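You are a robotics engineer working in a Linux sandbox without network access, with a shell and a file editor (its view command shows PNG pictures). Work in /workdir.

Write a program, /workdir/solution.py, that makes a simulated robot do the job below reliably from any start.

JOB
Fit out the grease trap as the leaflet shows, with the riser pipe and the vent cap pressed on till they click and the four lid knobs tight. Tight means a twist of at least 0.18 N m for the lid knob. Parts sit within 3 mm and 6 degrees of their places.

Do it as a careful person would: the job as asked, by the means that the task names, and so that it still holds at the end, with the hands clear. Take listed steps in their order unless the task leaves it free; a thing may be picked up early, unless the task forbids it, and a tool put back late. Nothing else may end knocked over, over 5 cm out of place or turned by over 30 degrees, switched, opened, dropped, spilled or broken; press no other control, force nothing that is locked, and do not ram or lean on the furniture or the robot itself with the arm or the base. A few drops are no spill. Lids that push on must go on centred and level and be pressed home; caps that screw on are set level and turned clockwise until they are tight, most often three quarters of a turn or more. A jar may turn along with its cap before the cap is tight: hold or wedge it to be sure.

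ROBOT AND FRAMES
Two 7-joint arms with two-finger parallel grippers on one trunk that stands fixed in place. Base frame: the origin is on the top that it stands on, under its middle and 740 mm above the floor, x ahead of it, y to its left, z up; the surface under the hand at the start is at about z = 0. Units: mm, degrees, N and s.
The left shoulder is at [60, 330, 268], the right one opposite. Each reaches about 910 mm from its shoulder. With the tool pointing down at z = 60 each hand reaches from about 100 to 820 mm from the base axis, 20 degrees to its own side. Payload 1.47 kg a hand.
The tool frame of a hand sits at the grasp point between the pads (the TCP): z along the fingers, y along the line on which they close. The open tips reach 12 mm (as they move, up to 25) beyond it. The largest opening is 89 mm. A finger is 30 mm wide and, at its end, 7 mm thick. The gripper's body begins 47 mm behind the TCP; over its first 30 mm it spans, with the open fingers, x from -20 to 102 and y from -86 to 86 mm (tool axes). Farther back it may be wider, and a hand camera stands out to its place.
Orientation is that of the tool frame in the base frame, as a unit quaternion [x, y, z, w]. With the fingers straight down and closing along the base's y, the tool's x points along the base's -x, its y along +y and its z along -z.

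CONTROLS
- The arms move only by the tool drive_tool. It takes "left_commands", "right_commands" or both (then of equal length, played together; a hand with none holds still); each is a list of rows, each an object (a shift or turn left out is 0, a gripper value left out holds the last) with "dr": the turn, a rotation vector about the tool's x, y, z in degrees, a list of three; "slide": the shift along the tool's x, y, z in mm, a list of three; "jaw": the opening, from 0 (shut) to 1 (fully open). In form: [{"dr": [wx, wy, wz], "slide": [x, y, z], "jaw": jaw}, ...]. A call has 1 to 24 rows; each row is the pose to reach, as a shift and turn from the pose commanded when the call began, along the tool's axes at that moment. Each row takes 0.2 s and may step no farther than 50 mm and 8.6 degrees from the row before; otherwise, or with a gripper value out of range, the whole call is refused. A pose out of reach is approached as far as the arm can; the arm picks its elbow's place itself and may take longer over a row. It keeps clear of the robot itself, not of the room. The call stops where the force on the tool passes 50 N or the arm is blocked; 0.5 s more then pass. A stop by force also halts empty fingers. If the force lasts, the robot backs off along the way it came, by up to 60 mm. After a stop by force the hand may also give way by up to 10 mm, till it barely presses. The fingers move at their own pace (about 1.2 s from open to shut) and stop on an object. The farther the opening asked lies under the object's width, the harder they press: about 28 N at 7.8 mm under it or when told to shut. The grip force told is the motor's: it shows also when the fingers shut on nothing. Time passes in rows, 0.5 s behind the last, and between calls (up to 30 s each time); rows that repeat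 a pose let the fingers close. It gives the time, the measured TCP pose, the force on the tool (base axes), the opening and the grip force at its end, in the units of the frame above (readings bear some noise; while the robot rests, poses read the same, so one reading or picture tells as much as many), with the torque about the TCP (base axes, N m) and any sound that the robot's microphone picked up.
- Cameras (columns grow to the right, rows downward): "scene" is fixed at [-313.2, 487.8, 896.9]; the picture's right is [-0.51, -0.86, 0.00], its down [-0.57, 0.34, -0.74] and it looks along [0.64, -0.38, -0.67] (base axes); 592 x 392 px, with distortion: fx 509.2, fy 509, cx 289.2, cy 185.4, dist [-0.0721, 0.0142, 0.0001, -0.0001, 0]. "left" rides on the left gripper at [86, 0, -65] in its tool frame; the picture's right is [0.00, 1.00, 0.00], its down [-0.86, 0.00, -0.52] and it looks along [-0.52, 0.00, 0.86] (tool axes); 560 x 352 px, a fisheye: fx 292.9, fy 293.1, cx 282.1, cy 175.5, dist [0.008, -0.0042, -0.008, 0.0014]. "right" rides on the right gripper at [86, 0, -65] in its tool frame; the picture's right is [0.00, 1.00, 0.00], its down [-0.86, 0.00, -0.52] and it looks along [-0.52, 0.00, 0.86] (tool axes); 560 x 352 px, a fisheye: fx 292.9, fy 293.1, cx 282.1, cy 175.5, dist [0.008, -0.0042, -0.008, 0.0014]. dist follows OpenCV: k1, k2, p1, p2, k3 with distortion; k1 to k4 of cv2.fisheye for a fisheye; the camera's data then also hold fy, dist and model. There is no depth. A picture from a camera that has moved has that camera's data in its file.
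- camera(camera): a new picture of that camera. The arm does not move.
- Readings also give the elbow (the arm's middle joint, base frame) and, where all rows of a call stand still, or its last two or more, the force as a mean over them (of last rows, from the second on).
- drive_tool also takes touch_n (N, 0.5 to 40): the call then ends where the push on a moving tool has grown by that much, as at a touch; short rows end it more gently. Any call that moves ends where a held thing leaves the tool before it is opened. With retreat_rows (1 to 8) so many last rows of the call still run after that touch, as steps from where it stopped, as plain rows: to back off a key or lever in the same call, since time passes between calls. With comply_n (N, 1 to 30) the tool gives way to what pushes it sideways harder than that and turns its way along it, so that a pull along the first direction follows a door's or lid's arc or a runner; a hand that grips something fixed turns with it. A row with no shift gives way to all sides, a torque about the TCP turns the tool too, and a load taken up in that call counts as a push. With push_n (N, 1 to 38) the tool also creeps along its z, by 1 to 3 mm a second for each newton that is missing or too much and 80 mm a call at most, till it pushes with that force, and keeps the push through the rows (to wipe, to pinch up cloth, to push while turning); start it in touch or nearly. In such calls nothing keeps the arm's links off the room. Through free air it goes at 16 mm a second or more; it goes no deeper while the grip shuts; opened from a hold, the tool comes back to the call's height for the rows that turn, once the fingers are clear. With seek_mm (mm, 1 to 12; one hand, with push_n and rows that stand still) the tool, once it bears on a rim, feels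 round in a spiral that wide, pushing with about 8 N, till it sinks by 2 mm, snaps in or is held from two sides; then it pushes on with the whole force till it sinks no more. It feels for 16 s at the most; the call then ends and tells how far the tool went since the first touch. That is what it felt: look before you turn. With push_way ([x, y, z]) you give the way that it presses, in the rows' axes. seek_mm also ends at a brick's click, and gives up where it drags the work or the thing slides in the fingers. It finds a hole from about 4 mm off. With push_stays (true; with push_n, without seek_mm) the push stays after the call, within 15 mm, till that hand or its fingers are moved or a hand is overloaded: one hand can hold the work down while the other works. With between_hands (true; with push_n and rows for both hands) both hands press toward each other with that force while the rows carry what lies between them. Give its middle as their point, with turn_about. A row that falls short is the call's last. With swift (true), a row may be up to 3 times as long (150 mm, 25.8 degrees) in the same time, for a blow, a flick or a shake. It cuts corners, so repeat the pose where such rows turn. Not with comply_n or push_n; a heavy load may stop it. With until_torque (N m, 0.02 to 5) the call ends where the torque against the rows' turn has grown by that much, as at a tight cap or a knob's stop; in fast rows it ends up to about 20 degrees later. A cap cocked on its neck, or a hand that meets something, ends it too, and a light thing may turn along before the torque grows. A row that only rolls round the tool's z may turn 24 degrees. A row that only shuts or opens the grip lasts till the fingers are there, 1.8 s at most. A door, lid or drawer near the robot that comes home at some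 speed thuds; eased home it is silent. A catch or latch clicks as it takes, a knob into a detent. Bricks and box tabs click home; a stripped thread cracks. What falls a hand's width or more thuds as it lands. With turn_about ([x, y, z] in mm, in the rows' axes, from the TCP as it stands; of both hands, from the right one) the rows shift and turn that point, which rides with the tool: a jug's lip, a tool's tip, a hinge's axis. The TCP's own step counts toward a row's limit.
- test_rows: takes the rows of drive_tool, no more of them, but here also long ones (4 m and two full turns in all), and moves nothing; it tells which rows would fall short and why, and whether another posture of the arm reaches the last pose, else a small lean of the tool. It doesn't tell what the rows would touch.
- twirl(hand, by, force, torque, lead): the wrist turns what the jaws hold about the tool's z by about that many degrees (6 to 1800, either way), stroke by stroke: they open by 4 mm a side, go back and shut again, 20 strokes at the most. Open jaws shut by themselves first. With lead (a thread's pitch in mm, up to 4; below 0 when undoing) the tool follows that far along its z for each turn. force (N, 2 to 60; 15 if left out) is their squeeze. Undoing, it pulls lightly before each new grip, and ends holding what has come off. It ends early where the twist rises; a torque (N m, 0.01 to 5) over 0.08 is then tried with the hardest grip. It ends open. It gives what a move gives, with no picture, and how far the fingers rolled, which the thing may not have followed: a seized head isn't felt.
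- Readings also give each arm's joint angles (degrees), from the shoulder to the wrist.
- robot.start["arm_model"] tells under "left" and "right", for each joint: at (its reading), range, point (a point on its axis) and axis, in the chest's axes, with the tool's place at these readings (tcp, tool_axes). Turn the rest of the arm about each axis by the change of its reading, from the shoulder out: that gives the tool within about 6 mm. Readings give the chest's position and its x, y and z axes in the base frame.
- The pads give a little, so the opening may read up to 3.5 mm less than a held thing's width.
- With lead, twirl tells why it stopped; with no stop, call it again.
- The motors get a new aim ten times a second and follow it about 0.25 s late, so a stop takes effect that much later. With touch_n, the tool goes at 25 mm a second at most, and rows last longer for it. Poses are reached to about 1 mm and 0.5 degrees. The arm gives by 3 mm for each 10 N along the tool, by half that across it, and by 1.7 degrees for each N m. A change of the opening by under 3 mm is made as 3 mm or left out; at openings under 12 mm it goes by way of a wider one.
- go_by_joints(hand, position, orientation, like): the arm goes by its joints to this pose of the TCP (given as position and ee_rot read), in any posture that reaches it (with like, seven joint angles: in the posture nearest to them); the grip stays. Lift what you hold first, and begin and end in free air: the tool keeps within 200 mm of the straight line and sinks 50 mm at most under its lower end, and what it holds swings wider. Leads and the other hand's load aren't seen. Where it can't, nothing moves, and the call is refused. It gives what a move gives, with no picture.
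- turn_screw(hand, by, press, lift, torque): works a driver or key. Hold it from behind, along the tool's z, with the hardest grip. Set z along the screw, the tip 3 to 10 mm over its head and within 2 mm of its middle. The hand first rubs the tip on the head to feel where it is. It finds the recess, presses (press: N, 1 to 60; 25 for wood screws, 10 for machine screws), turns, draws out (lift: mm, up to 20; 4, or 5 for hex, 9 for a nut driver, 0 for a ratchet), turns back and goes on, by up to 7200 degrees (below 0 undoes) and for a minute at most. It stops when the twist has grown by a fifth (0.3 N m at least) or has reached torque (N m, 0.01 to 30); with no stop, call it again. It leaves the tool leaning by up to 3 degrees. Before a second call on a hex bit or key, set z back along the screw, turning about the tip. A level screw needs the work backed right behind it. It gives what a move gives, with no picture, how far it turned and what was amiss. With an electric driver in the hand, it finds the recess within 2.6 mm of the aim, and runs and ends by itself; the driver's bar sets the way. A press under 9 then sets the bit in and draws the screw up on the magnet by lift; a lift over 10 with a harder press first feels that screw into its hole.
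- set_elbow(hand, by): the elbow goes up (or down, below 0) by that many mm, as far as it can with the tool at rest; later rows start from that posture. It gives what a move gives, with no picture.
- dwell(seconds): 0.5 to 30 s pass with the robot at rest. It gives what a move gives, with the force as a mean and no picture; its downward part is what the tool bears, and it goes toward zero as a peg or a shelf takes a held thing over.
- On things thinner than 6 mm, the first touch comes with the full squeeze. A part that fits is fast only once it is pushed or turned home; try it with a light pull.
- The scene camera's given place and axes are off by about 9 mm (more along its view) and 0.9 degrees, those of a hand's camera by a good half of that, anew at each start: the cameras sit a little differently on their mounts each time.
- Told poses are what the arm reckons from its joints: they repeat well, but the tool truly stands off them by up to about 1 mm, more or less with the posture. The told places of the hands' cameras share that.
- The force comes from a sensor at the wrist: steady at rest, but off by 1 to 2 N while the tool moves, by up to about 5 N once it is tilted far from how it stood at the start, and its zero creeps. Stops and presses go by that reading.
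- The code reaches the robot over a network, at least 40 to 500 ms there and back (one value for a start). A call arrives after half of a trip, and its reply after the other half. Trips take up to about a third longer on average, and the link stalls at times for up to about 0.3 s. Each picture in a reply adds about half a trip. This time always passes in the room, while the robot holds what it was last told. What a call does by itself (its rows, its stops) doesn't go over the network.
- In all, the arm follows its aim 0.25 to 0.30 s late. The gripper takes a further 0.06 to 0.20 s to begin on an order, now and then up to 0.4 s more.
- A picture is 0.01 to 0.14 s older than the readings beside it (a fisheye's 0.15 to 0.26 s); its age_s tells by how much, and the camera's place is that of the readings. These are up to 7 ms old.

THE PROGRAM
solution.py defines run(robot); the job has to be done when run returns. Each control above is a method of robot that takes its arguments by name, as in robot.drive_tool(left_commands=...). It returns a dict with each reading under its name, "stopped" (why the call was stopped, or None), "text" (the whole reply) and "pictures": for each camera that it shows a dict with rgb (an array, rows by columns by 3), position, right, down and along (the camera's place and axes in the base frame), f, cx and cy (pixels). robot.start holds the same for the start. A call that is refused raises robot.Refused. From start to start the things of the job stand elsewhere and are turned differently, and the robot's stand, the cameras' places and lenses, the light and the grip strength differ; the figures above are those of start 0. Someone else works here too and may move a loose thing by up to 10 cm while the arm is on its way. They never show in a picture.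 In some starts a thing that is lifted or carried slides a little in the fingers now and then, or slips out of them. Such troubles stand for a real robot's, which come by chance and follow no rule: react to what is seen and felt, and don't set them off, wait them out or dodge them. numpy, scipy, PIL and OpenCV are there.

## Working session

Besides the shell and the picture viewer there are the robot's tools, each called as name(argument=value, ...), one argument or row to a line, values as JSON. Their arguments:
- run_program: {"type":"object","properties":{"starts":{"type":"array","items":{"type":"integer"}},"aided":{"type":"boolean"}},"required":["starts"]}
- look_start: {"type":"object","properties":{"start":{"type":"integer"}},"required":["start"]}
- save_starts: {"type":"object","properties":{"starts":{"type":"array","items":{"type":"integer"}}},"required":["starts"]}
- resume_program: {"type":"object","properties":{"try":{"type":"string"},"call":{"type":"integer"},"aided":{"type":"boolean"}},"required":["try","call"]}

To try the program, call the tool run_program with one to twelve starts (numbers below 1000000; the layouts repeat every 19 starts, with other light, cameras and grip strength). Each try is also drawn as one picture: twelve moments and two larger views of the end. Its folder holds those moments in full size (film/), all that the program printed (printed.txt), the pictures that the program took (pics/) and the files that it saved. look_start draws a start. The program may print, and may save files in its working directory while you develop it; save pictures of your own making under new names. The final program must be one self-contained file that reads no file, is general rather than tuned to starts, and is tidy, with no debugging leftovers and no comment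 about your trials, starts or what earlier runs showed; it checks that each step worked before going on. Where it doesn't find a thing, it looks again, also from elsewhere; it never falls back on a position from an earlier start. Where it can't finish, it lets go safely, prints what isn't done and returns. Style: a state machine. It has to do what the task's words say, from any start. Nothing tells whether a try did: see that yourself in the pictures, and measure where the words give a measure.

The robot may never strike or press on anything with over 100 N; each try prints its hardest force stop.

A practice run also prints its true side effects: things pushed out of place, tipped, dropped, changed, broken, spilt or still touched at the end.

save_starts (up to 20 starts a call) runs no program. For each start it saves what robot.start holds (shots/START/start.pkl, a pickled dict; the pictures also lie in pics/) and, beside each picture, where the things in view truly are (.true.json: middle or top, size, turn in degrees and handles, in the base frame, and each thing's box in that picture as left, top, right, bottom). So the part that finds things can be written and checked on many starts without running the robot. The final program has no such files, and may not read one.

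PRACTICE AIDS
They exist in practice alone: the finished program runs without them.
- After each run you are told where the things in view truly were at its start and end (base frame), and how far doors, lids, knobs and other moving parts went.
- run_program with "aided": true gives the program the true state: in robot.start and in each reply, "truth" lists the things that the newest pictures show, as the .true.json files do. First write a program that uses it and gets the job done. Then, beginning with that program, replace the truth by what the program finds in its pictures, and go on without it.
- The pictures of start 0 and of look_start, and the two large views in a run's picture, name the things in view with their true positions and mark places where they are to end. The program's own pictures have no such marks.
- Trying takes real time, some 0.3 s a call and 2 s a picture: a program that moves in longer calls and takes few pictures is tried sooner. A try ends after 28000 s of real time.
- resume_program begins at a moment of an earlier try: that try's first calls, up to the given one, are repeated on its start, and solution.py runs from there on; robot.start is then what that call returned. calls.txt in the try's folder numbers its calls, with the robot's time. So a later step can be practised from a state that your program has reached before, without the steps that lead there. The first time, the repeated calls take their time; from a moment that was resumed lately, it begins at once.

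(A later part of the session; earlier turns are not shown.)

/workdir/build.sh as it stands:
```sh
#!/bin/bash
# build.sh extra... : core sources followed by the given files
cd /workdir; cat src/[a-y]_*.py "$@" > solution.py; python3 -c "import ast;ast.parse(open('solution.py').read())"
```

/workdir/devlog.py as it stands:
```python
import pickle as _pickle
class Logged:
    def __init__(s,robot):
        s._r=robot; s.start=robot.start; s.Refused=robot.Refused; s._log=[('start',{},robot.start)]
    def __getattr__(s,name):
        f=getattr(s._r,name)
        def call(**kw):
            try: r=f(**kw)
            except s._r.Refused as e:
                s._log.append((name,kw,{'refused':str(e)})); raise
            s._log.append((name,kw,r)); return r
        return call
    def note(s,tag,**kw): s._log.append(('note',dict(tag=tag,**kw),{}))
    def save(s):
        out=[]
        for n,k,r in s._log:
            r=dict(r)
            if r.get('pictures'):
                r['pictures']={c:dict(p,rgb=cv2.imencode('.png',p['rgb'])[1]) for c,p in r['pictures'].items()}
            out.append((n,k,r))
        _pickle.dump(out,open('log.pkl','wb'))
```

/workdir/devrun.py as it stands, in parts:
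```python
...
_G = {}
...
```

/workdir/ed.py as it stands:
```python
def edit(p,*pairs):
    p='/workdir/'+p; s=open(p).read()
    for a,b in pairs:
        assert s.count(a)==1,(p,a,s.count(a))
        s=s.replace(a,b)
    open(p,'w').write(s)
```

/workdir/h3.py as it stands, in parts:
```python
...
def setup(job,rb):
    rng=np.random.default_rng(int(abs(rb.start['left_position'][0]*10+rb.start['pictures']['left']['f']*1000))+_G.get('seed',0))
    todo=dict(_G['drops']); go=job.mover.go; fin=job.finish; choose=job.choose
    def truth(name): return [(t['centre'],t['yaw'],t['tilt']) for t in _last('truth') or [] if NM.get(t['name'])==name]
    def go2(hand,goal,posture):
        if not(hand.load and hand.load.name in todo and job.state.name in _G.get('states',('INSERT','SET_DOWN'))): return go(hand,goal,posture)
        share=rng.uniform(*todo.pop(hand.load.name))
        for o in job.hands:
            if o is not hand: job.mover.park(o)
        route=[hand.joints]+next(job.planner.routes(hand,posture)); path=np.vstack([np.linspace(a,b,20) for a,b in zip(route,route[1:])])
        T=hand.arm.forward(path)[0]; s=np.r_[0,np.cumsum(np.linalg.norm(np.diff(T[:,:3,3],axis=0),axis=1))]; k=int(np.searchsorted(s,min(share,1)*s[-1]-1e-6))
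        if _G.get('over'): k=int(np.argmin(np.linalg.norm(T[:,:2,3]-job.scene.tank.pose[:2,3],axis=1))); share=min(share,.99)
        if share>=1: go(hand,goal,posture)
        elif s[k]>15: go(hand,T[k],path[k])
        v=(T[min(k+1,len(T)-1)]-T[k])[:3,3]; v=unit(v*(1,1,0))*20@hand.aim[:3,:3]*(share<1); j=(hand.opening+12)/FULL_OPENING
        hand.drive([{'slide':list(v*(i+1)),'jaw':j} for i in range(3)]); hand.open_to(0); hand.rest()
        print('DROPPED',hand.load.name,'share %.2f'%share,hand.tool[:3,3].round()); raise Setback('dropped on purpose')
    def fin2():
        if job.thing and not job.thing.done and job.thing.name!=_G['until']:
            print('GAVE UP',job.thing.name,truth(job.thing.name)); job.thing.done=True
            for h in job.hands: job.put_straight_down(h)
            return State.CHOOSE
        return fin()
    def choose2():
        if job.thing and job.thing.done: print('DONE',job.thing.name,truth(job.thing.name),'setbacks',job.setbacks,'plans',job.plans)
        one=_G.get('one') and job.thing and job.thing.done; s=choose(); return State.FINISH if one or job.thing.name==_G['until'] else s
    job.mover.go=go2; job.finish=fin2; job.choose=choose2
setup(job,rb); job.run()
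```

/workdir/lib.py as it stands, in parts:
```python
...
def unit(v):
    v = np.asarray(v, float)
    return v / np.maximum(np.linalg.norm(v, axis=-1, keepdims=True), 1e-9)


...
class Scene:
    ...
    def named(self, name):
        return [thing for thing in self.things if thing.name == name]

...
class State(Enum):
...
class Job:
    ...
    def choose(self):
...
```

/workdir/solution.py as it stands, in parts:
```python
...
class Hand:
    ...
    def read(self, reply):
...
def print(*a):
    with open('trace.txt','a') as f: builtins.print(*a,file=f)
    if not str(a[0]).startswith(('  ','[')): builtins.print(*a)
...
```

```bash
cd /workdir; python3 - <<'EOF'
from ed import edit
edit('h3.py',("v=unit(v*(1,1,0))*20@","v=unit(v*(1,1,0))*_G.get('speed',20)@"),
("one=_G.get('one') and job.thing and job.thing.done; s=choose(); return State.FINISH if one or job.thing.name==_G['until'] else s",
"""one=_G.get('one') and job.thing and job.thing.done
        if _G.get('oneknob') and job.thing and job.thing.name=='knob':
            for t in job.scene.named('knob'): t.done=True
        s=choose()
        if one: job.finish=fin
        return State.FINISH if one or job.thing.name==_G['until'] else s"""),
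("todo=dict(_G['drops']);","todo=dict(_G['drops']); _G.get('onebaffle') and todo.pop(['inlet baffle','outlet baffle'][rng.integers(2)]);"))
EOF
echo "dict(hook='h3.py',until='x',oneknob=1,onebaffle=1,speed=40,seed=5,drops={n:(0,1.1) for n in ('riser','inlet baffle','outlet baffle','basket','lid','knob','cap')})" > cfg.txt; ./build.sh devlog.py devrun.py
```

```text
(no output)
```

run_program(
  starts=[133,134,135,136,137,138,139,140,141,142,145,150],
  aided=true,
)

```text
start 133: the simulator could not run this start; take another

start 134: the simulator could not run this start; take another

start 135: the simulator could not run this start; take another

start 136: the simulator could not run this start; take another

start 137: the simulator could not run this start; take another

start 138: the simulator could not run this start; take another

start 139: the simulator could not run this start; take another

start 140: the simulator could not run this start; take another

start 141: the simulator could not run this start; take another

start 142: the simulator could not run this start; take another

start 145: the simulator could not run this start; take another

start 150: the simulator could not run this start; take another
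```

```bash
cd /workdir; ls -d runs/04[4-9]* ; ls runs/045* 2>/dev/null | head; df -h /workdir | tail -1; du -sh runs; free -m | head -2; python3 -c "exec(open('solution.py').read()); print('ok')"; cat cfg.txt
```

```text
runs/044_start112
runs/045_start133
runs/045_start134
runs/045_start135
runs/045_start136
runs/045_start137
runs/045_start138
runs/045_start139
runs/045_start140
runs/045_start141
runs/045_start142
runs/045_start145
runs/045_start150
runs/045_start133:
first.pkl
pics
printed.txt
solution.py
trace.txt

runs/045_start134:
first.pkl
pics
/dev/vda        252G  9.5G   72G  12% /
8.0G	runs
               total        used        free      shared  buff/cache   available
Mem:            3984         361        3647          13         200        3623
ok
dict(hook='h3.py',until='x',oneknob=1,onebaffle=1,speed=40,seed=5,drops={n:(0,1.1) for n in ('riser','inlet baffle','outlet baffle','basket','lid','knob','cap')})
```

```bash
cd /workdir; for d in runs/045_*; do echo "$d $(stat -c %y $d/trace.txt | cut -c1-19) $(stat -c %y $d/first.pkl | cut -c12-19) pics=$(ls $d/pics | wc -l) lines=$(wc -l < $d/trace.txt) last: $(grep '^\[' $d/trace.txt | tail -1)"; done; ls -la runs/045_start133; cat runs/045_start133/printed.txt | cut -c1-200 | tail -20
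```

```text
runs/045_start133 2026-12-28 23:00:10 21:19:35 pics=226 lines=277 last: [413 t1370 cpu836] LOCATE lid
runs/045_start134 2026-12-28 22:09:15 21:18:41 pics=676 lines=281 last: [1224 t2245 cpu298] LOCATE knob
runs/045_start135 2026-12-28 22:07:58 21:19:04 pics=548 lines=261 last: [959 t1913 cpu374] LOCATE knob
runs/045_start136 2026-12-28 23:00:12 21:19:06 pics=380 lines=474 last: [843 t1893 cpu412] LOCATE lid
runs/045_start137 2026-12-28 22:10:29 21:18:41 pics=646 lines=242 last: [1161 t2291 cpu286] LOCATE knob
runs/045_start138 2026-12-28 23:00:41 21:18:41 pics=288 lines=342 last: [709 t1758 cpu936] PICK knob
runs/045_start139 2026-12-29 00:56:12 21:19:04 pics=470 lines=584 last: [1091 t2675 cpu6534] PICK knob
runs/045_start140 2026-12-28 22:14:31 21:19:32 pics=254 lines=255 last: [678 t1914 cpu452] LOCATE outlet baffle
runs/045_start141 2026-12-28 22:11:20 21:19:32 pics=442 lines=301 last: [886 t1942 cpu459] INSERT knob
runs/045_start142 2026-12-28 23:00:06 21:19:28 pics=556 lines=272 last: [1091 t2174 cpu391] LOCATE lid
runs/045_start145 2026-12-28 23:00:03 21:18:41 pics=530 lines=277 last: [1034 t2247 cpu615] RECOVER knob
runs/045_start150 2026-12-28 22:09:42 21:19:02 pics=586 lines=269 last: [1081 t2115 cpu372] LOCATE knob
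total 2040
drwxr-xr-x   4 agent agent    4096 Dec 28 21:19 .
drwxr-xr-x 114 agent agent    4096 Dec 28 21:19 ..
drwxr-xr-x   2 agent agent   20480 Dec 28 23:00 .link
-rw-r--r--   1 agent agent 1885532 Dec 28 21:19 first.pkl
drwxr-xr-x   2 agent agent   12288 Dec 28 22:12 pics
-rw-r--r--   1 agent agent    2574 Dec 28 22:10 printed.txt
-rw-r--r--   1 agent agent  129365 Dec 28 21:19 solution.py
-rw-r--r--   1 agent agent   17932 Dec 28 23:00 trace.txt
Setback in PLAN: no hand can take the outlet baffle as it lies
GAVE UP outlet baffle [([525.0, -47.0, 44.0], 180.0, 146)]
DONE outlet baffle [([525.0, -47.0, 44.0], 180.0, 146)] setbacks 11 plans 10
DROPPED basket share 0.01 [401.  94. 287.]
Setback in INSERT: dropped on purpose
Setback in RECOVER: the basket slipped out of the fingers
Setback in PLAN: no hand can take the basket as it lies
Setback in PLAN: no hand can take the basket as it lies
Setback in PLAN: no hand can take the basket as it lies
Setback in PLAN: no hand can take the basket as it lies
Setback in PLAN: no hand can take the basket as it lies
Setback in PLAN: no hand can take the basket as it lies
Setback in PLAN: no hand can take the basket as it lies
Setback in PLAN: no hand can take the basket as it lies
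Setback in PLAN: no hand can take the basket as it lies
GAVE UP basket [([378.0, 236.0, 41.0], 106.0, 90)]
DONE basket [([378.0, 236.0, 41.0], 106.0, 90)] setbacks 11 plans 11
DROPPED lid share 0.00 [ 389. -278.  227.]
Setback in INSERT: dropped on purpose
Setback in RECOVER: the lid slipped out of the fingers
```

```bash
cd /workdir; ls; cat cfg.txt; cat h3.py | head -120; wc -l src/*
```

```text
T38.pkl
base0.py
build.sh
cal0.py
cal1.py
cal2.py
cal3.py
cal_0.pkl
cal_1.pkl
cal_10.pkl
cal_13.pkl
cal_17.pkl
cal_3.pkl
cal_4.pkl
cal_5.pkl
cal_6.pkl
cal_7.pkl
cfg.txt
cfg112.txt
col.py
dbg.py
det1.py
det2.py
det3.py
devlog.py
devrun.py
dim1.py
dim2.py
dim3.py
dv.py
dv2.py
e1.py
e2.py
e3.py
e4.py
e5.py
e6.py
e7.py
ed.py
final.py
final_v1.py
h1.py
h2.py
h3.py
head.txt
inh.py
lib.py
ln.sh
m0.png
m12.png
m18.png
m6.png
meas.py
mklib.sh
mont.py
om.py
pics
pics.py
pics2.py
q1.py
refs.py
rl.py
rs.py
rs.sh
runs
s1.txt
s2.txt
shots
sim0.py
sim1.py
sim2.py
sim3.py
sim4.py
sim5.py
simall.sh
solution.py
src
src_bak_1105
src_bak_1630
src_bak_1750
src_bak_1930
src_v1
start0
t30.py
t31.py
t32.py
t33.py
t34.py
t35.py
t36.py
t37.py
t38.py
t40.py
t41.npy
t41.py
t42.py
t43.py
t44.py
t45.py
t46.py
t47.py
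t48.py
t50.py
t51.py
t52.py
t53.py
t54.py
t55.py
t56.py
t57.py
t58.py
t59.py
t60.py
t61.npy
t61.py
t62.py
t63.py
t64.py
t_data.py
t_man1.py
t_man2.py
t_meas.py
t_probe.py
t_probe2.py
t_settle.py
t_survey.py
tl.py
tmp1.py
tr.sh
trace.txt
v.png
v2.png
x_hand.py
dict(hook='h3.py',until='x',oneknob=1,onebaffle=1,speed=40,seed=5,drops={n:(0,1.1) for n in ('riser','inlet baffle','outlet baffle','basket','lid','knob','cap')})
# practice only: drops parts on purpose. cfg drops={name:(low,high) share of the way}
def setup(job,rb):
    rng=np.random.default_rng(int(abs(rb.start['left_position'][0]*10+rb.start['pictures']['left']['f']*1000))+_G.get('seed',0))
    todo=dict(_G['drops']); _G.get('onebaffle') and todo.pop(['inlet baffle','outlet baffle'][rng.integers(2)]); go=job.mover.go; fin=job.finish; choose=job.choose
    def truth(name): return [(t['centre'],t['yaw'],t['tilt']) for t in _last('truth') or [] if NM.get(t['name'])==name]
    def go2(hand,goal,posture):
        if not(hand.load and hand.load.name in todo and job.state.name in _G.get('states',('INSERT','SET_DOWN'))): return go(hand,goal,posture)
        share=rng.uniform(*todo.pop(hand.load.name))
        for o in job.hands:
            if o is not hand: job.mover.park(o)
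        route=[hand.joints]+next(job.planner.routes(hand,posture)); path=np.vstack([np.linspace(a,b,20) for a,b in zip(route,route[1:])])
        T=hand.arm.forward(path)[0]; s=np.r_[0,np.cumsum(np.linalg.norm(np.diff(T[:,:3,3],axis=0),axis=1))]; k=int(np.searchsorted(s,min(share,1)*s[-1]-1e-6))
        if _G.get('over'): k=int(np.argmin(np.linalg.norm(T[:,:2,3]-job.scene.tank.pose[:2,3],axis=1))); share=min(share,.99)
        if share>=1: go(hand,goal,posture)
        elif s[k]>15: go(hand,T[k],path[k])
        v=(T[min(k+1,len(T)-1)]-T[k])[:3,3]; v=unit(v*(1,1,0))*_G.get('speed',20)@hand.aim[:3,:3]*(share<1); j=(hand.opening+12)/FULL_OPENING
        hand.drive([{'slide':list(v*(i+1)),'jaw':j} for i in range(3)]); hand.open_to(0); hand.rest()
        print('DROPPED',hand.load.name,'share %.2f'%share,hand.tool[:3,3].round()); raise Setback('dropped on purpose')
    def fin2():
        if job.thing and not job.thing.done and job.thing.name!=_G['until']:
            print('GAVE UP',job.thing.name,truth(job.thing.name)); job.thing.done=True
            for h in job.hands: job.put_straight_down(h)
            return State.CHOOSE
        return fin()
    def choose2():
        if job.thing and job.thing.done: print('DONE',job.thing.name,truth(job.thing.name),'setbacks',job.setbacks,'plans',job.plans)
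        one=_G.get('one') and job.thing and job.thing.done
        if _G.get('oneknob') and job.thing and job.thing.name=='knob':
            for t in job.scene.named('knob'): t.done=True
        s=choose()
        if one: job.finish=fin
        return State.FINISH if one or job.thing.name==_G['until'] else s
    job.mover.go=go2; job.finish=fin2; job.choose=choose2
setup(job,rb); job.run()
   100 src/a_geom.py
   156 src/b_shapes.py
   105 src/c_arm.py
   229 src/d_view.py
    95 src/e_fit.py
   189 src/f_parts.py
   277 src/g_find.py
   142 src/h_scene.py
   126 src/i_hand.py
   390 src/j_plan.py
    59 src/k_move.py
   268 src/l_eyes.py
   409 src/m_job.py
  2545 total
```

```bash
cd /workdir; for d in runs/045_*; do echo "== $d"; grep -hE "DROPPED|GAVE UP|DONE|Not done|not done" $d/trace.txt $d/printed.txt 2>/dev/null | cut -c1-170 | head -16; tail -1 $d/trace.txt | cut -c1-170; done
```

```text
== runs/045_start133
DROPPED riser share 0.41 [367. -94. 251.]
GAVE UP riser [([378.0, 28.0, 30.0], 175.0, 92)]
DONE riser [([378.0, 28.0, 30.0], 175.0, 92)] setbacks 11 plans 10
DONE inlet baffle [([335.0, -15.0, 62.0], 90.0, 0)] setbacks 0 plans 1
DROPPED outlet baffle share 0.27 [436.  58. 291.]
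GAVE UP outlet baffle [([525.0, -47.0, 44.0], 180.0, 146)]
DONE outlet baffle [([525.0, -47.0, 44.0], 180.0, 146)] setbacks 11 plans 10
DROPPED basket share 0.01 [401.  94. 287.]
GAVE UP basket [([378.0, 236.0, 41.0], 106.0, 90)]
DONE basket [([378.0, 236.0, 41.0], 106.0, 90)] setbacks 11 plans 11
DROPPED lid share 0.00 [ 389. -278.  227.]
DROPPED riser share 0.41 [367. -94. 251.]
GAVE UP riser [([378.0, 28.0, 30.0], 175.0, 92)]
DONE riser [([378.0, 28.0, 30.0], 175.0, 92)] setbacks 11 plans 10
DONE inlet baffle [([335.0, -15.0, 62.0], 90.0, 0)] setbacks 0 plans 1
DROPPED outlet baffle share 0.27 [436.  58. 291.]
   429 way lid (-6.0, (6.0)) at [ 337.2 -367.    49.8] t9.5 err [ 0.2  0.  -0.2] true t10 dyaw 0.4
== runs/045_start134
DROPPED riser share 0.22 [237. 614. 200.]
DONE riser [([335.0, 150.0, 80.0], -138.0, 0)] setbacks 2 plans 3
DONE inlet baffle [([335.0, 285.0, 62.0], 90.0, 0)] setbacks 0 plans 1
DROPPED outlet baffle share 0.42 [418. 279. 299.]
DONE outlet baffle [([336.0, 190.0, 60.0], 90.0, 0)] setbacks 2 plans 3
DROPPED basket share 0.08 [397. 390. 290.]
DONE basket [([336.0, 327.0, 62.0], 89.0, 0)] setbacks 2 plans 7
DROPPED lid share 1.00 [335. 240. 224.]
GAVE UP lid [([335.0, 240.0, 138.0], -90.0, 0)]
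DONE lid [([335.0, 240.0, 138.0], -90.0, 0)] setbacks 11 plans 1
DROPPED riser share 0.22 [237. 614. 200.]
DONE riser [([335.0, 150.0, 80.0], -138.0, 0)] setbacks 2 plans 3
DONE inlet baffle [([335.0, 285.0, 62.0], 90.0, 0)] setbacks 0 plans 1
DROPPED outlet baffle share 0.42 [418. 279. 299.]
DONE outlet baffle [([336.0, 190.0, 60.0], 90.0, 0)] setbacks 2 plans 3
DROPPED basket share 0.08 [397. 390. 290.]
[1224 t2245 cpu298] LOCATE knob
== runs/045_start135
DROPPED riser share 0.55 [280.  53. 226.]
DONE riser [([285.0, -300.0, 80.0], -21.0, 0)] setbacks 2 plans 4
DONE inlet baffle [([284.0, -165.0, 62.0], -90.0, 0)] setbacks 0 plans 1
DROPPED outlet baffle share 0.13 [397. -30. 314.]
DONE outlet baffle [([285.0, -260.0, 60.0], 90.0, 0)] setbacks 3 plans 3
DROPPED basket share 0.21 [321. -83. 300.]
DONE basket [([284.0, -123.0, 62.0], 90.0, 0)] setbacks 3 plans 3
DROPPED lid share 0.83 [ 259. -153.  226.]
GAVE UP lid [([308.0, -245.0, 149.0], -133.0, 4)]
DONE lid [([308.0, -245.0, 149.0], -133.0, 4)] setbacks 11 plans 1
DROPPED riser share 0.55 [280.  53. 226.]
DONE riser [([285.0, -300.0, 80.0], -21.0, 0)] setbacks 2 plans 4
DONE inlet baffle [([284.0, -165.0, 62.0], -90.0, 0)] setbacks 0 plans 1
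DROPPED outlet baffle share 0.13 [397. -30. 314.]
DONE outlet baffle [([285.0, -260.0, 60.0], 90.0, 0)] setbacks 3 plans 3
DROPPED basket share 0.21 [321. -83. 300.]
[959 t1913 cpu374] LOCATE knob
== runs/045_start136
DROPPED riser share 0.42 [338. 140. 216.]
DONE riser [([335.0, -250.0, 80.0], -175.0, 0)] setbacks 2 plans 2
DROPPED inlet baffle share 0.49 [378. -73. 298.]
GAVE UP inlet baffle [([348.0, -114.0, 15.0], -176.0, 87)]
DONE inlet baffle [([348.0, -114.0, 15.0], -176.0, 87)] setbacks 11 plans 15
DONE outlet baffle [([335.0, -210.0, 60.0], -90.0, 0)] setbacks 0 plans 1
DROPPED basket share 0.69 [348. -84. 319.]
GAVE UP basket [([67.0, -177.0, 51.0], -129.0, 0)]
DONE basket [([67.0, -177.0, 51.0], -129.0, 0)] setbacks 11 plans 7
DROPPED lid share 0.52 [ 377. -211.  224.]
DROPPED riser share 0.42 [338. 140. 216.]
DONE riser [([335.0, -250.0, 80.0], -175.0, 0)] setbacks 2 plans 2
DROPPED inlet baffle share 0.49 [378. -73. 298.]
GAVE UP inlet baffle [([348.0, -114.0, 15.0], -176.0, 87)]
DONE inlet baffle [([348.0, -114.0, 15.0], -176.0, 87)] setbacks 11 plans 15
DONE outlet baffle [([335.0, -210.0, 60.0], -90.0, 0)] setbacks 0 plans 1
   869 refit knob (0.63, 0.86, 1.5) at [270.   46.1  18. ] t180.0 err [-1.  -0.9  0. ] true t180
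== runs/045_start137
DROPPED riser share 0.23 [515.  92. 222.]
DONE riser [([285.0, -300.0, 80.0], -125.0, 0)] setbacks 2 plans 4
DROPPED inlet baffle share 0.17 [376.  11. 298.]
DONE inlet baffle [([285.0, -166.0, 62.0], -90.0, 0)] setbacks 2 plans 2
DONE outlet baffle [([286.0, -260.0, 60.0], 90.0, 0)] setbacks 0 plans 1
DROPPED basket share 0.06 [334. -90. 288.]
DONE basket [([284.0, -122.0, 62.0], -89.0, 0)] setbacks 2 plans 3
DROPPED lid share 0.85 [ 259. -146.  225.]
GAVE UP lid [([301.0, -237.0, 154.0], -97.0, 0)]
DONE lid [([301.0, -237.0, 154.0], -97.0, 0)] setbacks 11 plans 1
DROPPED riser share 0.23 [515.  92. 222.]
DONE riser [([285.0, -300.0, 80.0], -125.0, 0)] setbacks 2 plans 4
DROPPED inlet baffle share 0.17 [376.  11. 298.]
DONE inlet baffle [([285.0, -166.0, 62.0], -90.0, 0)] setbacks 2 plans 2
DONE outlet baffle [([286.0, -260.0, 60.0], 90.0, 0)] setbacks 0 plans 1
DROPPED basket share 0.06 [334. -90. 288.]
[1161 t2291 cpu286] LOCATE knob
== runs/045_start138
DROPPED riser share 0.69 [290.  -0. 204.]
DONE riser [([285.0, -300.0, 80.0], 134.0, 0)] setbacks 2 plans 4
DONE inlet baffle [([284.0, -165.0, 62.0], -90.0, 0)] setbacks 0 plans 1
DROPPED outlet baffle share 0.58 [ 328. -229.  327.]
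DONE outlet baffle [([284.0, -259.0, 60.0], 90.0, 0)] setbacks 3 plans 7
DROPPED basket share 0.98 [ 285. -124.  287.]
DONE basket [([284.0, -124.0, 62.0], -90.0, 0)] setbacks 2 plans 2
DROPPED lid share 0.01 [ 320. -486.  241.]
DONE lid [([285.0, -211.0, 138.0], -90.0, 0)] setbacks 2 plans 2
DROPPED knob share 0.27 [350.  99. 240.]
DROPPED riser share 0.69 [290.  -0. 204.]
DONE riser [([285.0, -300.0, 80.0], 134.0, 0)] setbacks 2 plans 4
DONE inlet baffle [([284.0, -165.0, 62.0], -90.0, 0)] setbacks 0 plans 1
DROPPED outlet baffle share 0.58 [ 328. -229.  327.]
DONE outlet baffle [([284.0, -259.0, 60.0], 90.0, 0)] setbacks 3 plans 7
DROPPED basket share 0.98 [ 285. -124.  287.]
[709 t1758 cpu936] PICK knob
== runs/045_start139
DROPPED riser share 0.14 [323. 486. 214.]
GAVE UP riser [([232.0, 381.0, 19.0], 8.0, 92)]
DONE riser [([232.0, 381.0, 19.0], 8.0, 92)] setbacks 11 plans 10
DROPPED inlet baffle share 0.16 [425. 560. 299.]
GAVE UP inlet baffle [([462.0, 502.0, 10.0], -87.0, 87)]
DONE inlet baffle [([462.0, 502.0, 10.0], -87.0, 87)] setbacks 2 plans 17
DONE outlet baffle [([336.0, 290.0, 60.0], 89.0, 0)] setbacks 0 plans 1
DROPPED basket share 0.74 [302. 375. 301.]
GAVE UP basket [([340.0, 364.0, 74.0], -10.0, 90)]
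DONE basket [([340.0, 364.0, 74.0], -10.0, 90)] setbacks 11 plans 10
DROPPED lid share 0.13 [355. 165. 251.]
GAVE UP lid [([337.0, 340.0, 157.0], -91.0, 0)]
DONE lid [([337.0, 340.0, 157.0], -91.0, 0)] setbacks 11 plans 5
DROPPED knob share 0.50 [186. 655. 191.]
DROPPED riser share 0.14 [323. 486. 214.]
GAVE UP riser [([232.0, 381.0, 19.0], 8.0, 92)]
[1091 t2675 cpu6534] PICK knob
== runs/045_start140
DROPPED riser share 0.26 [286.  38. 347.]
DONE riser [([335.0, -300.0, 80.0], -141.0, 0)] setbacks 3 plans 5
DONE inlet baffle [([335.0, -165.0, 62.0], -90.0, 0)] setbacks 0 plans 1
DROPPED outlet baffle share 0.79 [ 333. -269.  310.]
DROPPED riser share 0.26 [286.  38. 347.]
DONE riser [([335.0, -300.0, 80.0], -141.0, 0)] setbacks 3 plans 5
DONE inlet baffle [([335.0, -165.0, 62.0], -90.0, 0)] setbacks 0 plans 1
DROPPED outlet baffle share 0.79 [ 333. -269.  310.]
[678 t1914 cpu452] LOCATE outlet baffle
== runs/045_start141
DROPPED riser share 0.38 [196.  84. 212.]
DROPPED basket share 0.70 [634. 304. 289.]
DONE riser [([335.0, -250.0, 80.0], 119.0, 0)] setbacks 6 plans 7
DONE inlet baffle [([335.0, -115.0, 62.0], -90.0, 0)] setbacks 0 plans 1
DROPPED outlet baffle share 0.36 [422. -86. 317.]
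GAVE UP outlet baffle [([472.0, -115.0, 4.0], 89.0, 87)]
DONE outlet baffle [([472.0, -115.0, 4.0], 89.0, 87)] setbacks 11 plans 11
DONE basket [([335.0, -74.0, 62.0], 90.0, 0)] setbacks 0 plans 2
DROPPED lid share 0.71 [ 339. -130.  224.]
GAVE UP lid [([362.0, -222.0, 149.0], -65.0, 5)]
DONE lid [([362.0, -222.0, 149.0], -65.0, 5)] setbacks 11 plans 1
DROPPED riser share 0.38 [196.  84. 212.]
DROPPED basket share 0.70 [634. 304. 289.]
DONE riser [([335.0, -250.0, 80.0], 119.0, 0)] setbacks 6 plans 7
DONE inlet baffle [([335.0, -115.0, 62.0], -90.0, 0)] setbacks 0 plans 1
DROPPED outlet baffle share 0.36 [422. -86. 317.]
[886 t1942 cpu459] INSERT knob
== runs/045_start142
DROPPED riser share 0.77 [423. 308. 224.]
GAVE UP riser [([-109.0, 575.0, -714.0], -90.0, 0)]
DONE riser [([-109.0, 575.0, -714.0], -90.0, 0)] setbacks 11 plans 1
DROPPED inlet baffle share 0.03 [432. 114. 287.]
DONE inlet baffle [([335.0, -116.0, 62.0], 90.0, 0)] setbacks 2 plans 3
DONE outlet baffle [([335.0, -210.0, 60.0], -90.0, 0)] setbacks 0 plans 1
DROPPED basket share 0.08 [390. -25. 287.]
DROPPED knob share 0.37 [344.  97. 234.]
DONE basket [([335.0, -74.0, 62.0], -90.0, 0)] setbacks 5 plans 6
DROPPED lid share 0.31 [ 386. -263.  224.]
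DROPPED riser share 0.77 [423. 308. 224.]
GAVE UP riser [([-109.0, 575.0, -714.0], -90.0, 0)]
DONE riser [([-109.0, 575.0, -714.0], -90.0, 0)] setbacks 11 plans 1
DROPPED inlet baffle share 0.03 [432. 114. 287.]
DONE inlet baffle [([335.0, -116.0, 62.0], 90.0, 0)] setbacks 2 plans 3
DONE outlet baffle [([335.0, -210.0, 60.0], -90.0, 0)] setbacks 0 plans 1
   1097 way tank (2.9, (6.9)) at [ 335.1 -159.4   67. ] t0.0 err [0.1 0.6 0. ] true t0 dyaw 0.0
== runs/045_start145
DROPPED riser share 0.61 [212.  61. 225.]
DONE riser [([220.0, -90.0, 80.0], 138.0, 0)] setbacks 2 plans 3
DROPPED inlet baffle share 0.35 [442.  59. 297.]
DONE inlet baffle [([355.0, -92.0, 62.0], 179.0, 0)] setbacks 2 plans 4
DONE outlet baffle [([260.0, -92.0, 60.0], -1.0, 0)] setbacks 0 plans 1
DROPPED basket share 0.51 [421. -77. 297.]
DONE basket [([397.0, -92.0, 62.0], -1.0, 0)] setbacks 2 plans 3
DROPPED lid share 0.49 [ 356. -134.  225.]
GAVE UP lid [([355.0, -251.0, 84.0], -1.0, 48)]
DONE lid [([355.0, -251.0, 84.0], -1.0, 48)] setbacks 11 plans 1
DROPPED knob share 0.11 [242. 150. 241.]
DROPPED riser share 0.61 [212.  61. 225.]
DONE riser [([220.0, -90.0, 80.0], 138.0, 0)] setbacks 2 plans 3
DROPPED inlet baffle share 0.35 [442.  59. 297.]
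DONE inlet baffle [([355.0, -92.0, 62.0], 179.0, 0)] setbacks 2 plans 4
DONE outlet baffle [([260.0, -92.0, 60.0], -1.0, 0)] setbacks 0 plans 1
[1034 t2247 cpu615] RECOVER knob
== runs/045_start150
DROPPED riser share 0.15 [619. 400. 223.]
GAVE UP riser []
DONE riser [] setbacks 11 plans 1
DONE inlet baffle [([242.0, -48.0, 62.0], -8.0, 0)] setbacks 0 plans 1
DROPPED outlet baffle share 0.09 [434. 126. 283.]
DONE outlet baffle [([336.0, -59.0, 60.0], -8.0, 0)] setbacks 2 plans 3
DROPPED basket share 0.41 [288. -12. 287.]
DONE basket [([202.0, -42.0, 62.0], -7.0, 0)] setbacks 2 plans 3
DROPPED lid share 0.01 [ 390. -221.  224.]
DONE lid [([288.0, -54.0, 138.0], -7.0, 0)] setbacks 2 plans 2
DROPPED knob share 0.45 [359. -72. 225.]
DROPPED riser share 0.15 [619. 400. 223.]
GAVE UP riser []
DONE riser [] setbacks 11 plans 1
DONE inlet baffle [([242.0, -48.0, 62.0], -8.0, 0)] setbacks 0 plans 1
DROPPED outlet baffle share 0.09 [434. 126. 283.]
[1081 t2115 cpu372] LOCATE knob
```

```bash
cd /workdir; echo "dict()" > cfg.txt; cp -r src src_bak_0100; python3 final.py; wc solution.py; python3 -c "import solution"; cp solution.py final_v2.py; cat final.py; cat head.txt
```

```text
2532 lines, longest 132
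  2532  14594 121645 solution.py
# builds the final solution.py: sources without trace calls, with the header and the entry point
import glob,re,ast
s=open('head.txt').read()+''.join(open(f).read() for f in sorted(glob.glob('src/[a-y]_*.py')))
s=''.join(l for l in s.splitlines(True) if not re.match(r'\s*trace\(',l))
s+='\n\ndef run(robot):\n    Job(robot).run()\n'
ast.parse(s); assert 'trace' not in s and 'open(' not in s
open('solution.py','w').write(s); print(len(s.splitlines()),'lines, longest',max(map(len,s.splitlines())))
"""Fits out the grease trap in the leaflet's order: riser pipe, baffles, basket, lid, knobs, vent cap.

The hand cameras survey the table, and edge models of the parts are fitted to their pictures. A state
machine (Job) then takes each part through locating, planning, picking, inserting, fastening and checking,
and goes back to a fresh look whenever a step does not work out.
"""
```

run_program(
  starts=[151,152],
)

```text
start 151: the program ran to its end; ended at 1626 s after 573 calls; force stops 0; side effects: none; picture: runs/046_start151/film.png
truly, at the start (base frame, mm): grease trap tank middle [335.0, -160.0, 67.0], turned -90.0 degrees; inlet baffle middle [397.0, 245.0, 59.0], turned -78.0 degrees; outlet baffle middle [407.0, 196.0, 57.0], turned -78.0 degrees; strainer basket middle [430.0, 109.0, 59.0], turned -78.0 degrees; trap lid middle [344.0, -492.0, 38.0], turned 109.0 degrees; riser pipe middle [249.0, 52.0, 27.0], turned 151.0 degrees; lid knob middle [126.0, -2.0, 10.0], turned -157.0 degrees; lid knob middle [271.0, 196.0, 18.0], turned -34.0 degrees; lid knob middle [430.0, 378.0, 10.0], turned -48.0 degrees; lid knob middle [243.0, 249.0, 18.0], turned 100.0 degrees; vent cap middle [321.0, 106.0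, 18.0], turned 126.0 degrees; trap parts board middle [355.0, 150.0, 17.0], turned -78.0 degrees; leaflet middle [603.0, -160.0, 133.0], turned -90.0 degrees
truly, at the end (base frame, mm): grease trap tank middle [335.0, -160.0, 67.0], turned -90.0 degrees; trap lid middle [336.0, -160.0, 138.0], turned -90.0 degrees; lid knob middle [420.0, -260.0, 131.0], turned -14.0 degrees; lid knob middle [420.0, -60.0, 131.0], turned -94.0 degrees; lid knob middle [250.0, -260.0, 131.0], turned 132.0 degrees; lid knob middle [250.0, -60.0, 131.0], turned 19.0 degrees; vent cap middle [336.0, -250.0, 134.0], turned 158.0 degrees
truly, parts that move: snapper wheel stem slides from 0 (shut) to 4 (open) mm: -0 at the start, -0 to -0 on the way, -0 at the end; snapper scoring wheel turns from 0 (shut) to 360 (open) degrees: 0 at the start, 0 to 0 on the way, 0 at the end; snapper scoring carriage slides from 0 (shut) to 270 (open) mm: 0 at the start, 0 to 0 on the way, 0 at the end; tile snapper lever turns from 0 (shut) to 55 (open) degrees: -0 at the start, -0 to -0 on the way, -0 at the end; green trial tile slides from 0 (shut) to 4 (open) mm: 0 at the start, 0 to 0 on the way, 0 at the end
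Setback in PICK: the basket is no longer where it was
The grease trap is fitted out.

start 152: the program ran to its end; ended at 1635 s after 539 calls; force stops 0; side effects: none; picture: runs/046_start152/film.png
truly, at the start (base frame, mm): grease trap tank middle [335.0, -60.0, 67.0], turned -90.0 degrees; inlet baffle middle [397.0, 345.0, 59.0], turned -78.0 degrees; outlet baffle middle [407.0, 296.0, 57.0], turned -78.0 degrees; strainer basket middle [431.0, 209.0, 59.0], turned -78.0 degrees; trap lid middle [319.0, -395.0, 38.0], turned -132.0 degrees; riser pipe middle [317.0, 165.0, 34.0], turned -78.0 degrees; lid knob middle [512.0, 418.0, 10.0], turned 38.0 degrees; lid knob middle [237.0, 443.0, 10.0], turned -21.0 degrees; lid knob middle [199.0, 313.0, 18.0], turned -61.0 degrees; lid knob middle [467.0, 80.0, 10.0], turned 60.0 degrees; vent cap middle [305.0, 221.0, 18.0], turned 53.0 degrees; leaflet middle [603.0, -60.0, 133.0], turned -90.0 degrees; trap parts board middle [356.0, 250.0, 17.0], turned -78.0 degrees
truly, at the end (base frame, mm): grease trap tank middle [335.0, -60.0, 67.0], turned -90.0 degrees; trap lid middle [335.0, -61.0, 138.0], turned -90.0 degrees; lid knob middle [250.0, -160.0, 131.0], turned -23.0 degrees; lid knob middle [420.0, -160.0, 131.0], turned -12.0 degrees; lid knob middle [420.0, 40.0, 131.0], turned -165.0 degrees; lid knob middle [250.0, 40.0, 131.0], turned 125.0 degrees; vent cap middle [335.0, -151.0, 134.0], turned 23.0 degrees
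truly, parts that move: tile snapper lever turns from 0 (shut) to 55 (open) degrees: -0 at the start, -0 to -0 on the way, -0 at the end; green trial tile slides from 0 (shut) to 4 (open) mm: 0 at the start, 0 to 0 on the way, 0 at the end; snapper wheel stem slides from 0 (shut) to 4 (open) mm: -0 at the start, -0 to -0 on the way, -0 at the end; snapper scoring wheel turns from 0 (shut) to 360 (open) degrees: 0 at the start, 0 to 0 on the way, 0 at the end; snapper scoring carriage slides from 0 (shut) to 270 (open) mm: 0 at the start, 0 to 0 on the way, 0 at the end
The grease trap is fitted out.
```

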